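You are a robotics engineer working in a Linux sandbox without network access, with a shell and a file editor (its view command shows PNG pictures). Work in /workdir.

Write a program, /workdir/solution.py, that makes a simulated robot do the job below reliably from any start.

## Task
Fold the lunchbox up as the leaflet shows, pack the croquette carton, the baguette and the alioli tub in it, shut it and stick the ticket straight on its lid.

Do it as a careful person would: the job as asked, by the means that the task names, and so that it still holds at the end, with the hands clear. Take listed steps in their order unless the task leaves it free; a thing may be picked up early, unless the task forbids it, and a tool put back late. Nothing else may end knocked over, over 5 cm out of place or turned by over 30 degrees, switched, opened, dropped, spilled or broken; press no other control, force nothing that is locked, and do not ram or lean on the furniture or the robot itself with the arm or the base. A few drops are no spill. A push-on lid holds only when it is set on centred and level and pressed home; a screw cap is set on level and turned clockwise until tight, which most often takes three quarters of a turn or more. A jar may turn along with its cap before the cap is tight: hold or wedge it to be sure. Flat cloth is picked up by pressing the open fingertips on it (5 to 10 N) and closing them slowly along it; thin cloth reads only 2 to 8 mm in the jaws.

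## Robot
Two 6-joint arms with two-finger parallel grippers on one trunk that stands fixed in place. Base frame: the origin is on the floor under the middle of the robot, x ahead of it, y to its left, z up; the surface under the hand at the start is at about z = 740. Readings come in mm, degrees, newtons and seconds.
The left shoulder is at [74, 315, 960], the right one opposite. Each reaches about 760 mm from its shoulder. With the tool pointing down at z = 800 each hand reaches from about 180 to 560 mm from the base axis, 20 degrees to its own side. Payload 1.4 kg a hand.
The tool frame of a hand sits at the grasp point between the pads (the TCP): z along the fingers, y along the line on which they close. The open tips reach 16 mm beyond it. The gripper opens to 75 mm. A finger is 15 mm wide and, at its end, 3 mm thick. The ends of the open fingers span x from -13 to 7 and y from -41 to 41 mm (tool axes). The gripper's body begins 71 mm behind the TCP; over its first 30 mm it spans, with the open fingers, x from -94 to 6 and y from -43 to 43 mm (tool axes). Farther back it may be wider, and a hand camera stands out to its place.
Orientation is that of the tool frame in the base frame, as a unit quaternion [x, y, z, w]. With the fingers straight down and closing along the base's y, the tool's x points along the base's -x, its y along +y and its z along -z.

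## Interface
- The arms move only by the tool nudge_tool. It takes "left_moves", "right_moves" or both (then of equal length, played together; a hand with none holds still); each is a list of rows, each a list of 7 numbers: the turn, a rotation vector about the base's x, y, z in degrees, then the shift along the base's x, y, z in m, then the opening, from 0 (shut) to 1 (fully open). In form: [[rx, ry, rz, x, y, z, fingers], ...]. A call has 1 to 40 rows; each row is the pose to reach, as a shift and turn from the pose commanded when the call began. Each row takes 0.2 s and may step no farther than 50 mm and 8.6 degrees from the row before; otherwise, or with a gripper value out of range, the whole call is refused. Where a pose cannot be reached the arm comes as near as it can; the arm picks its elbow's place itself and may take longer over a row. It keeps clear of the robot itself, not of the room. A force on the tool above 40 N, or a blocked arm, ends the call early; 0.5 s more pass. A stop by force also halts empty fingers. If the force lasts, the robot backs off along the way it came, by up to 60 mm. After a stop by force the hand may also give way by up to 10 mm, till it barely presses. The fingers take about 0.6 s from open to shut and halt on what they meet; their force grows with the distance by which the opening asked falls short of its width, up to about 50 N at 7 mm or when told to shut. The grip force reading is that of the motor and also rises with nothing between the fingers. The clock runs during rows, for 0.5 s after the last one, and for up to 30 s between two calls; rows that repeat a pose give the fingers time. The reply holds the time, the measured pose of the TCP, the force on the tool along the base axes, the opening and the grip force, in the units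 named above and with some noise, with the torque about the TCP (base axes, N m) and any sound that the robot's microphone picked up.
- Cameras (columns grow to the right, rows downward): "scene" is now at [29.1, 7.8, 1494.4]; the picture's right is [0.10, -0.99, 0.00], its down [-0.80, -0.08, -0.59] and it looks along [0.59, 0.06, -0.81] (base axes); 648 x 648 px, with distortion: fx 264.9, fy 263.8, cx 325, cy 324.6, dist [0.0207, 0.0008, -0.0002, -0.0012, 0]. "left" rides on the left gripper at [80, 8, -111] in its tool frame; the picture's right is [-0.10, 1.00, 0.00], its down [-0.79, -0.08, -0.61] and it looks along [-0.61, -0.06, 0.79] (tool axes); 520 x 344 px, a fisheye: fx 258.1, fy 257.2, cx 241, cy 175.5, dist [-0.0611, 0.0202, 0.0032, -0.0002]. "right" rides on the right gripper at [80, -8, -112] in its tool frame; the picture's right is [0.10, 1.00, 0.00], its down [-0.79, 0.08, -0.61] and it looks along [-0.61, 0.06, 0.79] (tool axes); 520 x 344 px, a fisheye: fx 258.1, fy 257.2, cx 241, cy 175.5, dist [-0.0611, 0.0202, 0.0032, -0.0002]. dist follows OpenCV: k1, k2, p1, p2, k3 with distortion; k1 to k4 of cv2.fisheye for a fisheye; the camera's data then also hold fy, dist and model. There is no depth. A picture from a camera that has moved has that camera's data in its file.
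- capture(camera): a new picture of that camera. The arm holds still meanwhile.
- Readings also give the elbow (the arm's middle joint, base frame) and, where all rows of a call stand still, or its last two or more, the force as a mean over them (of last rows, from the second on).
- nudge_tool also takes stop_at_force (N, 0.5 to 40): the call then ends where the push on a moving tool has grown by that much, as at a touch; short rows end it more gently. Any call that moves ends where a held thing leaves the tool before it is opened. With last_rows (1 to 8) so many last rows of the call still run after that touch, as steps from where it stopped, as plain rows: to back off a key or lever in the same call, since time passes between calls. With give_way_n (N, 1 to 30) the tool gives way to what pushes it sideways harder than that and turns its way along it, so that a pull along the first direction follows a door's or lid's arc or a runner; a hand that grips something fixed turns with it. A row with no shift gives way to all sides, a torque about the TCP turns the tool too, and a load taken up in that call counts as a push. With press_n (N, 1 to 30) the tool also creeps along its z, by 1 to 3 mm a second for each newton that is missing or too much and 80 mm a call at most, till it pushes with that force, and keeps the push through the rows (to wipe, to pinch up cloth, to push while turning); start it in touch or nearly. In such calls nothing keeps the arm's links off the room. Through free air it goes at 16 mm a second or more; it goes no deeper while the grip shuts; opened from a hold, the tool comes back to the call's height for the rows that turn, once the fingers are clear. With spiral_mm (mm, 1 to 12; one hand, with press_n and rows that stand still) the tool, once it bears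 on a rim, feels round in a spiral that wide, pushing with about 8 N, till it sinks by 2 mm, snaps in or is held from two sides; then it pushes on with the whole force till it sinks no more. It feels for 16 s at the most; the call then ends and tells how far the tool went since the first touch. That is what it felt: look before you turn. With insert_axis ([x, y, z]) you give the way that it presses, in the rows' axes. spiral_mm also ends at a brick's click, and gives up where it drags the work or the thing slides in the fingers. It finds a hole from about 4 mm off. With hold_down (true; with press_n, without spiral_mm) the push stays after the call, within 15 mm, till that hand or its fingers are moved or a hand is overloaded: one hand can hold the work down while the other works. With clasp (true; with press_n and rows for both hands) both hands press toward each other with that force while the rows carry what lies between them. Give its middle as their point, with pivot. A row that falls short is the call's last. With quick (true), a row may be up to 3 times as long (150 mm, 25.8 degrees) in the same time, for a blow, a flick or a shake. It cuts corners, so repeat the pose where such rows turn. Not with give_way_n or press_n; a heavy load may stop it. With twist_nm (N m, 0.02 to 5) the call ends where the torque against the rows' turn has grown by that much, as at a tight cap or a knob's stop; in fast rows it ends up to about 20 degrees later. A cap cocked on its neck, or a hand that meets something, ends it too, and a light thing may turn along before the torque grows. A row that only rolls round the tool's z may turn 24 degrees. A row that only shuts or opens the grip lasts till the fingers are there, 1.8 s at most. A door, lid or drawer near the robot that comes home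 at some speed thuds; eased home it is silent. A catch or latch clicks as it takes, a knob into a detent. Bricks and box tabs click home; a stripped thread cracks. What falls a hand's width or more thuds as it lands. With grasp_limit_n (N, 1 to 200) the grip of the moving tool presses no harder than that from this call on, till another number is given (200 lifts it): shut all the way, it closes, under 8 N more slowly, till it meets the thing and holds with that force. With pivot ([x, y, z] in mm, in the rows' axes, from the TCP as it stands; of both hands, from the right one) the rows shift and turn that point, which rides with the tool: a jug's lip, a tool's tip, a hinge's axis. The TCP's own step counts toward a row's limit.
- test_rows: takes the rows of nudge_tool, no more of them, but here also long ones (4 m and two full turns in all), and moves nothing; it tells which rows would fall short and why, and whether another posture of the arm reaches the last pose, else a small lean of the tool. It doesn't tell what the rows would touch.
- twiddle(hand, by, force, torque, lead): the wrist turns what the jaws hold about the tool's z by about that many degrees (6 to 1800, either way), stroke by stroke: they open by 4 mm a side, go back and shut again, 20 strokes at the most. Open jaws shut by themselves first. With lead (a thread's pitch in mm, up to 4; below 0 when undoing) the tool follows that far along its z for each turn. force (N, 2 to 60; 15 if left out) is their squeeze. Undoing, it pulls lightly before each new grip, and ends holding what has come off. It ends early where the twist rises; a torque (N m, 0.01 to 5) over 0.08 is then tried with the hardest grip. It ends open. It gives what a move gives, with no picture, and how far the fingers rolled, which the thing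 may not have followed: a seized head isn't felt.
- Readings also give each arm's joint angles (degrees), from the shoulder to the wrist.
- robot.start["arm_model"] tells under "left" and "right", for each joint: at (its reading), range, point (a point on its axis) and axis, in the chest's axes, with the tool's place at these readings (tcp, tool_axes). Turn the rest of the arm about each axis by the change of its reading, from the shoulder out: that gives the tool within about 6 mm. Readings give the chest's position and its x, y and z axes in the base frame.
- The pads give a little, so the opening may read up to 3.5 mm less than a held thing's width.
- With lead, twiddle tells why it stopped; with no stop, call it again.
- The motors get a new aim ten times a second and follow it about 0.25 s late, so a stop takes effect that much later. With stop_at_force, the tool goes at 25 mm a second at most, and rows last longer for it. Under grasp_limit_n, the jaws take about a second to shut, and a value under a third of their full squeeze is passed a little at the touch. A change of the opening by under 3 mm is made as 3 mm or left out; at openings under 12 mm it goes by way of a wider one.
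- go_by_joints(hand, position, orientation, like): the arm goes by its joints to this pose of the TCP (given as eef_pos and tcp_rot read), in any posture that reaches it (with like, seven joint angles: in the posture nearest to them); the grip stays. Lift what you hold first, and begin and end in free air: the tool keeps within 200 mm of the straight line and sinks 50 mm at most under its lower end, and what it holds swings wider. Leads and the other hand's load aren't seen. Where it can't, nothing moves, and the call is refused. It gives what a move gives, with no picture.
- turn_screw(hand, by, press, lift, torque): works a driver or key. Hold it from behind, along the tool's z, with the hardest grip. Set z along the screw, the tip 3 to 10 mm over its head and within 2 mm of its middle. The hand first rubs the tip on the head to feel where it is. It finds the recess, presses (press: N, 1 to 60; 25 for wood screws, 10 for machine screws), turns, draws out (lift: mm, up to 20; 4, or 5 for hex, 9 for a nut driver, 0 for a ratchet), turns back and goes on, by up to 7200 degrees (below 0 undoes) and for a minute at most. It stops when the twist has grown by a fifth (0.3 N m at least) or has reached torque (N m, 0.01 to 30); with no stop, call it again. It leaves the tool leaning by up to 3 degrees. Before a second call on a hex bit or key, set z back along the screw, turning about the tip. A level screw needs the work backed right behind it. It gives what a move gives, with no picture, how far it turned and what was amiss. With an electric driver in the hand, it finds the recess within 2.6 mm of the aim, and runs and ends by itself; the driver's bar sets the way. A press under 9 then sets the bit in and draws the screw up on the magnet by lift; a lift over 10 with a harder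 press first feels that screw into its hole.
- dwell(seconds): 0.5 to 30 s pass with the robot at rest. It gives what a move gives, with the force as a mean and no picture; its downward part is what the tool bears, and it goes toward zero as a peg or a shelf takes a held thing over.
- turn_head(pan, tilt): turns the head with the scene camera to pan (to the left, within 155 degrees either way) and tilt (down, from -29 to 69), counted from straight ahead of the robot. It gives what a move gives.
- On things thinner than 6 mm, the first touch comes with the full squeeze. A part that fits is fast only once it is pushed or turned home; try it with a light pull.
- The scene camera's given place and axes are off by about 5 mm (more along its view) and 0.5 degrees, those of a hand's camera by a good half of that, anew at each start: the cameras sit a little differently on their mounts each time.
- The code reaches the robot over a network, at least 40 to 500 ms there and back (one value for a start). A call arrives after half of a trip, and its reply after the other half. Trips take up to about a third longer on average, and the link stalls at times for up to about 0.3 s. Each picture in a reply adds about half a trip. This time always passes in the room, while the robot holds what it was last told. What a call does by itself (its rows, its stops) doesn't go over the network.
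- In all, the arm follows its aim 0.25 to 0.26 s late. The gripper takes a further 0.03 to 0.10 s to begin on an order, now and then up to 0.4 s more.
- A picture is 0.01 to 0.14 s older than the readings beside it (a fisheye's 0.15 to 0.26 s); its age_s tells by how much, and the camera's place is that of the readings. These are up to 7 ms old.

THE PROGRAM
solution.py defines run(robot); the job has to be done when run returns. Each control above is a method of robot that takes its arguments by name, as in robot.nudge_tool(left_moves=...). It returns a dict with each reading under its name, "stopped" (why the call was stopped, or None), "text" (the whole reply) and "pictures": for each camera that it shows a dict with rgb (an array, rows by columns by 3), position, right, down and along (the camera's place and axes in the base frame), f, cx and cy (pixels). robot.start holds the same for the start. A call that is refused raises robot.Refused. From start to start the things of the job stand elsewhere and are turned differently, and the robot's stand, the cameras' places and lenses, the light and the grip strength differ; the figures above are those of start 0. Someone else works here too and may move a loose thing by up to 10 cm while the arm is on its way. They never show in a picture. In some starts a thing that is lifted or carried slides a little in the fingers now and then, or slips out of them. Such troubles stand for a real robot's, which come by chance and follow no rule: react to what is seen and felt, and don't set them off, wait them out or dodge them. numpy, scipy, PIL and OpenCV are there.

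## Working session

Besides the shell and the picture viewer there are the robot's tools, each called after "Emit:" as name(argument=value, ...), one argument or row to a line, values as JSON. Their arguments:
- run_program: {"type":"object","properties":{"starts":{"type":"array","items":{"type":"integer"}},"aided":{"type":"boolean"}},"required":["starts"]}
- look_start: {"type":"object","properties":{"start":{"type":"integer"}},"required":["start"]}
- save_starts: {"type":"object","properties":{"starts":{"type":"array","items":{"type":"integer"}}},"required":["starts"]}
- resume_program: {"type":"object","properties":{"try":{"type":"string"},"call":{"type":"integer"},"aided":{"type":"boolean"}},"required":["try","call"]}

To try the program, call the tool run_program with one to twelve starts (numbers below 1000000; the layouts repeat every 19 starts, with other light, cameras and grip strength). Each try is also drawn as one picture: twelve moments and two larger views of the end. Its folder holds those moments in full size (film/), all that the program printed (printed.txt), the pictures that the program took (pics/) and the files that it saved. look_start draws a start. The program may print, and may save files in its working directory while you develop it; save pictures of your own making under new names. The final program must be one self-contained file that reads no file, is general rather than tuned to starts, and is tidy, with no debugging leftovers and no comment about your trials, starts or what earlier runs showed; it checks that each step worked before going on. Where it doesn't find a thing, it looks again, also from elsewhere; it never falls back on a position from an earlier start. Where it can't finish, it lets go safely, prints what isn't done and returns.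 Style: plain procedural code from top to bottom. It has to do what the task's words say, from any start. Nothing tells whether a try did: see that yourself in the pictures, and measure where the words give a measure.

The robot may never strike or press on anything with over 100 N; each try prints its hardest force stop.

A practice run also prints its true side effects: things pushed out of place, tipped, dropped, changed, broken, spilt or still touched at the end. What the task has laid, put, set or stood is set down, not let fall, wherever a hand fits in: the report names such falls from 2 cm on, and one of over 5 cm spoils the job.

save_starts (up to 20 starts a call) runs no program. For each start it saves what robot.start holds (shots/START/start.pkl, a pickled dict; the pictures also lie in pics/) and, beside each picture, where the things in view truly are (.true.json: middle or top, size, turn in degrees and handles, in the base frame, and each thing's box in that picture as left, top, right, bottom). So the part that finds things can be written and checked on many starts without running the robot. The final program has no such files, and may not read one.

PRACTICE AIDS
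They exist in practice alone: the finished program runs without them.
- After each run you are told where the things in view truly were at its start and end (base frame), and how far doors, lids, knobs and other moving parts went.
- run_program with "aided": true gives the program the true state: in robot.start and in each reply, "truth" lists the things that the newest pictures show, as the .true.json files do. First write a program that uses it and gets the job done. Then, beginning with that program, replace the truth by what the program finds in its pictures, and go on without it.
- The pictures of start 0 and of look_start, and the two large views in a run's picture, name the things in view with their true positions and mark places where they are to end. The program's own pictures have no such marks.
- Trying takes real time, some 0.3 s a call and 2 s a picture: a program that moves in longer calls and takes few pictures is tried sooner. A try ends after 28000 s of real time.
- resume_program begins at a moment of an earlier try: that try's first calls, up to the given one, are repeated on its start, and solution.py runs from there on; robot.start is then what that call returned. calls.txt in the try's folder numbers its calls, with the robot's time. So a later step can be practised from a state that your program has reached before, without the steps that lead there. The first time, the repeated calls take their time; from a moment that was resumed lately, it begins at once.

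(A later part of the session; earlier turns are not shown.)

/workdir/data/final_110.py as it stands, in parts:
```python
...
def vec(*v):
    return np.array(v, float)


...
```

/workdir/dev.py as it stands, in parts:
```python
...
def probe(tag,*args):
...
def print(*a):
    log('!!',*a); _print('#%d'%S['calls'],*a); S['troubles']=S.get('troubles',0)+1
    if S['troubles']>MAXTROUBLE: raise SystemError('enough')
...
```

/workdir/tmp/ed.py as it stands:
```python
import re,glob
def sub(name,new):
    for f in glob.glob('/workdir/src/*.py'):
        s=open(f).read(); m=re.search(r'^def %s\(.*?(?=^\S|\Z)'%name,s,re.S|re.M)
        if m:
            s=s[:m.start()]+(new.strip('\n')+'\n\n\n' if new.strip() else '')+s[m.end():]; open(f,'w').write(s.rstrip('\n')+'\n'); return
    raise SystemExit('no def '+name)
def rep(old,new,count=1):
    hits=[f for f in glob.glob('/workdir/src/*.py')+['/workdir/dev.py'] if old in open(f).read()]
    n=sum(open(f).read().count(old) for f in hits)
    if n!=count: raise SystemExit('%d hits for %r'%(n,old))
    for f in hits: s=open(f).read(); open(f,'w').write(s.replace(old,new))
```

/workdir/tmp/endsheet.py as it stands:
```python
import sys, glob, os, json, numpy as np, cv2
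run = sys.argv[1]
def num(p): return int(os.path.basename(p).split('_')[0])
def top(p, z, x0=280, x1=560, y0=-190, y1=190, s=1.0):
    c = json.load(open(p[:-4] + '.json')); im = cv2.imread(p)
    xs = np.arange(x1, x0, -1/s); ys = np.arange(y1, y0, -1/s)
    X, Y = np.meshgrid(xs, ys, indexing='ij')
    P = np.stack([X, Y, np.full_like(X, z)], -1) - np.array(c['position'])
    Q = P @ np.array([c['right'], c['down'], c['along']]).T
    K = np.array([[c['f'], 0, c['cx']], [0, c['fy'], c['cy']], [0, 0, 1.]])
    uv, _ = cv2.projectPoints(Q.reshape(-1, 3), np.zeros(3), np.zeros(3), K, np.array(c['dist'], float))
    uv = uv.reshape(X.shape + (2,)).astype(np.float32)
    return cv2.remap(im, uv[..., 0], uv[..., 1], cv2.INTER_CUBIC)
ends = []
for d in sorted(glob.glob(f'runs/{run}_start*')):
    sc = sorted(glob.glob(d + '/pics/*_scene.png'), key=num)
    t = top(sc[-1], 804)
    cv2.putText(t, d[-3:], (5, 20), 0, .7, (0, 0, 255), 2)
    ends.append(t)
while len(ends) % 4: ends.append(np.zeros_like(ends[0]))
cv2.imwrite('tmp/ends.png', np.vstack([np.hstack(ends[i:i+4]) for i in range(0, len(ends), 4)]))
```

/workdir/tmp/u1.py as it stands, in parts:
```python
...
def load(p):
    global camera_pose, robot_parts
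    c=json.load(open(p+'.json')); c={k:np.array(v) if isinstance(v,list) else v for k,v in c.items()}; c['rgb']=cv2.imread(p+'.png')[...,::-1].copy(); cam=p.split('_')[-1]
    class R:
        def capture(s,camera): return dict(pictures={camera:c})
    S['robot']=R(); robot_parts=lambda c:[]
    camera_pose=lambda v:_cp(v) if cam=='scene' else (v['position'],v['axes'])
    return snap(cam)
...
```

```bash
cd /workdir && cat > tmp/e23.py <<'EOF'
import sys; sys.path.insert(0,'tmp')
from ed import rep, sub
rep('"toppled tub": (["white", "crust"], 29, 0.38)','"toppled tub": (["white", "cream"], 29, 0.37)')
rep('''"""The white and the yellow part of the tub, turned by R about its lid, as they look along this line of sight."""''',
    '''"""How white and how creamy the tub, turned by R about its lid, looks along this line of sight."""''')
rep('''    return [figure[..., 0] / 255, figure[..., 1] / 255]''','''    return [figure @ vec(1, 0.7, 0) / 255, figure @ vec(-1, 1, 0) / 255]''')
rep('''    return dict(view, light=green, white=blue, tone=tone, crust=tone + 0.15 * green, hidden=cv2.dilate(hidden, np.ones((margin, margin))))''',
'''    return dict(view, light=green, white=blue, tone=tone, cream=3 * tone, crust=tone + 0.15 * green,
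                hidden=cv2.dilate(hidden, np.ones((margin, margin))))''')
EOF
python3 tmp/e23.py
cat > tmp/u5.py <<'EOF'
import glob,pickle,sys,numpy as np,cv2
np.set_printoptions(precision=0,suppress=True,linewidth=200)
new={}; old={}
exec(''.join(l for l in ''.join(open(f).read() for f in sorted(glob.glob('src/*.py'))).splitlines(True) if not l.lstrip().startswith('probe(')),new); exec(open('data/final_110.py').read(),old)
for r in '100_start119 104_start114 113_start228 094_start23'.split():
    D=pickle.load(open(f'runs/{r}/data.pkl','rb')); first=None; n=0
    for i,e in enumerate(D['events']):
        if e['kind'] not in('things','spot') or not 60<e['truth']['more'].get('alioli tub',(0,0))[1]<100 or 'alioli tub' not in e['args']: continue
        n+=1
        if n>(2 if r[1]=='9' else 16): break
        w=D['views'][e['first']]; c=dict(w['pic']); c['rgb']=cv2.imdecode(c['rgb'],1); t=e['truth']['things']['alioli tub']
        class R:
            def capture(s,camera): return dict(pictures={camera:c})
        out=[]
        for G in (new,old):
            S=G['S']; S.update(e['before']); S['robot']=R(); S['last']={h+'_finger_gap':g for h,g in w['gaps'].items()}
            for h in w['q']: S[h]['q']=w['q'][h]
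            v=G['snap'](w['camera'])
            if e['kind']=='things':
                s,p=G['find_thing'](v,'toppled tub',t,45,180)
                if G is new: first=p
                out.append('%.2f %s false %s'%(s,p,[round(float(G['find_thing'](v,'toppled tub',np.array(m,float),45,180)[0]),2) for m in ((300,250,0),(400,110,0),(450,600,0),(700,50,0))] if n==1 else ''))
            else:
                s,p=G['find_thing'](v,'toppled tub',first,20,12); out.append('%.2f %s'%(s,p-first))
        print(r[-3:],i,e['kind'],w['camera'],'NEW',out[0],' OLD',out[1])
EOF
time python3 tmp/u5.py
```

```text
119 67 things scene NEW 1.59 [455. 434. 119.] false [0.14, 0.94, 0.33, 0.84]  OLD 1.34 [456. 435. 119.] false [0.14, 1.21, 0.39, 0.96]
119 69 things scene NEW 1.61 [455. 434. 119.] false   OLD 1.34 [456. 435. 119.] false 
119 71 things scene NEW 1.57 [455. 434. 119.] false   OLD 1.34 [456. 435. 119.] false 
119 73 things scene NEW 1.59 [455. 434. 119.] false   OLD 1.34 [456. 435. 119.] false 
119 75 things scene NEW 1.61 [455. 434. 119.] false   OLD 1.35 [455. 435. 119.] false 
119 77 things scene NEW 1.61 [455. 434. 119.] false   OLD 1.36 [456. 435. 119.] false 
119 79 things scene NEW 1.63 [455. 434. 119.] false   OLD 1.35 [456. 435. 119.] false 
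114 49 things scene NEW 1.14 [361. 421.  70.] false [0.24, 1.16, 0.27, 0.93]  OLD 1.10 [362. 423.  69.] false [0.15, 1.03, 0.37, 0.98]
114 50 spot left NEW 0.58 [-14. -10.   7.]  OLD 0.79 [-5. -4. -0.]
114 51 spot left NEW 0.74 [-11.  -8.   2.]  OLD 0.83 [-6. -4.  8.]
114 52 spot left NEW 0.78 [-11.  -6.   4.]  OLD 1.04 [-6. -5.  1.]
114 53 spot left NEW 1.16 [ 2. -6.  1.]  OLD 1.26 [ 1. -6.  2.]
114 66 things scene NEW 1.92 [548. 393. 203.] false   OLD 1.82 [548. 393. 203.] false 
114 67 spot left NEW 1.71 [24. 13. -8.]  OLD 2.05 [24. 13. -8.]
114 68 spot left NEW 0.42 [ 4. 10. -5.]  OLD 0.42 [ 6. 14.  3.]
114 70 things scene NEW 1.93 [548. 393. 203.] false   OLD 1.83 [547. 393. 203.] false 
114 71 spot left NEW 1.86 [24. 12.  4.]  OLD 2.29 [24. 12.  4.]
114 72 spot left NEW 0.60 [20.  3. -3.]  OLD 0.78 [20.  3. -3.]
114 73 spot left NEW 0.89 [20. 23. 16.]  OLD 1.06 [20. 23. -9.]
114 74 spot left NEW 0.75 [-1.  0. -3.]  OLD 0.93 [10.  5.  4.]
114 87 things scene NEW 1.59 [394. 312. 113.] false   OLD 1.38 [395. 314. 107.] false 
114 88 spot left NEW 0.82 [  2. -24.   1.]  OLD 1.14 [  3. -24.   1.]
114 89 spot left NEW 0.66 [ -3. -24.   3.]  OLD 0.49 [ -4. -22. -11.]
228 11 things scene NEW 1.69 [363. 261. 181.] false [0.31, 0.98, 0.3, 0.96]  OLD 1.65 [363. 261. 180.] false [0.27, 1.02, 0.41, 0.81]
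228 12 spot left NEW 1.68 [7. 1. 7.]  OLD 1.58 [ 8.  1. -6.]
228 13 spot left NEW 1.11 [13.  0. -4.]  OLD 0.98 [14.  0. -6.]
228 14 spot left NEW 1.09 [19.  1. -6.]  OLD 1.06 [20.  1. -6.]
228 15 spot left NEW 0.96 [ 20.   0. -13.]  OLD 1.35 [22. -1. -7.]
t23 60 things scene NEW 0.63 [481.  60. 194.] false [0.55, 0.92, 0.38, 0.58]  OLD 0.64 [481.  60. 169.] false [0.64, 0.88, 0.43, 0.62]
t23 62 things scene NEW 0.59 [481.  60. 193.] false   OLD 0.57 [481.  53. 189.] false 
real	0m20.673s
user	0m19.910s
sys	0m0.348s
```

```bash
cd /workdir && python3 mk.py --final && python3 tmp/lint.py; diff data/final_110.py solution.py; cp solution.py data/final_114.py; cp -r src data/src_114; python3 tmp/endsheet.py 111
```

```text
unused top set()
2209 lines
98c98
<     S.update(robot=robot, last=robot.start, clicks=0, braced={}, anchor=None, fallen=None, toppled=False, packed=[], locked=[],
---
>     S.update(robot=robot, last=robot.start, clicks=0, braced={}, anchor=None, fallen=None, tub="alioli tub", packed=[], locked=[],
528c528
<          "ticket": vec(80, 60, 75), "feeder": vec(118, 120, 75)}
---
>          "upturned tub": vec(39, 39, 43), "ticket": vec(80, 60, 75), "feeder": vec(118, 120, 75)}
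605c605,606
<     return dict(view, light=green, white=blue, tone=tone, crust=tone + 0.15 * green, hidden=cv2.dilate(hidden, np.ones((margin, margin))))
---
>     return dict(view, light=green, white=blue, tone=tone, cream=3 * tone, crust=tone + 0.15 * green,
>                 hidden=cv2.dilate(hidden, np.ones((margin, margin))))
883,884c884,885
<          "toppled tub": (["white", "crust"], 29, 0.38), "ticket": (["white"], 75, 0.89)}
< SQUARENESS = {"baguette": 2.6, "croquette carton": 20, "alioli tub": 2, "ticket": 20}
---
>          "toppled tub": (["white", "cream"], 29, 0.37), "upturned tub": (["light"], 43, 0.83), "ticket": (["white"], 75, 0.89)}
> SQUARENESS = {"baguette": 2.6, "croquette carton": 20, "alioli tub": 2, "upturned tub": 2, "ticket": 20}
893c894
<     """The white and the yellow part of the tub, turned by R about its lid, as they look along this line of sight."""
---
>     """How white and how creamy the tub, turned by R about its lid, looks along this line of sight."""
901c902
<     return [figure[..., 0] / 255, figure[..., 1] / 255]
---
>     return [figure @ vec(1, 0.7, 0) / 255, figure @ vec(-1, 1, 0) / 255]
932c933
<     turns = np.zeros(1) if name == "alioli tub" else np.linspace(-1, 1, 31)
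---
>     turns = np.zeros(1) if name in ("alioli tub", "upturned tub") else np.linspace(-1, 1, 31)
944a946,950
> def guise(name):
>     """The name of the thing as it looks now."""
>     return S["tub"] if name == "alioli tub" else name
> 
> 
946c952
<     return name == "alioli tub" and S["toppled"]
---
>     return guise(name) == "toppled tub"
950,955c956,962
<     """If the tub is not seen standing, it may lie on its side where the table has grown whitest since it last stood."""
<     score, place = find_thing(view, "alioli tub", middle, 350, 0)
<     S["toppled"] = False
<     if score > 1:
<         S["table"] = view["white"]
<     elif "table" in S:
---
>     """The tub may stand upright or on its lid, or lie on its side where the table has grown whitest since it last stood."""
>     for name in ("alioli tub", "upturned tub"):
>         score, place = find_thing(view, name, middle, 350, 0)
>         if score > 1:
>             S.update(tub=name, table=view["white"])
>             return score, place
>     if "table" in S:
961c968
<         S["toppled"] = score > 1
---
>     S["tub"] = "toppled tub" if score > 1 else "alioli tub"
991c998
<         score, place = find_thing(view, "toppled tub" if is_toppled(name) else name, before, 20, 12)
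---
>         score, place = find_thing(view, guise(name), before, 20, 12)
1530a1538,1539
>     if guise(name) == "upturned tub":
>         return swing - 180
1541c1550,1552
<     if is_toppled(name):
---
>     if name == "alioli tub" and not is_toppled(name):
>         turns = [0, -30, 30, -60, 60, -90, 90]
>     if guise(name) != name:
1544,1545d1554
<     if name == "alioli tub":
<         turns = [0, -30, 30, -60, 60, -90, 90]
1752c1761
<         if not 0 <= S["left"]["swing"] <= 30 or is_toppled(name) or lies_in_box(name):
---
>         if not 0 <= S["left"]["swing"] <= 30 or guise(name) != name or lies_in_box(name):
1755c1764
<     require(not is_toppled(name), "the tub does not stand")
---
>     require(guise(name) == name, "the tub does not stand upright")
```

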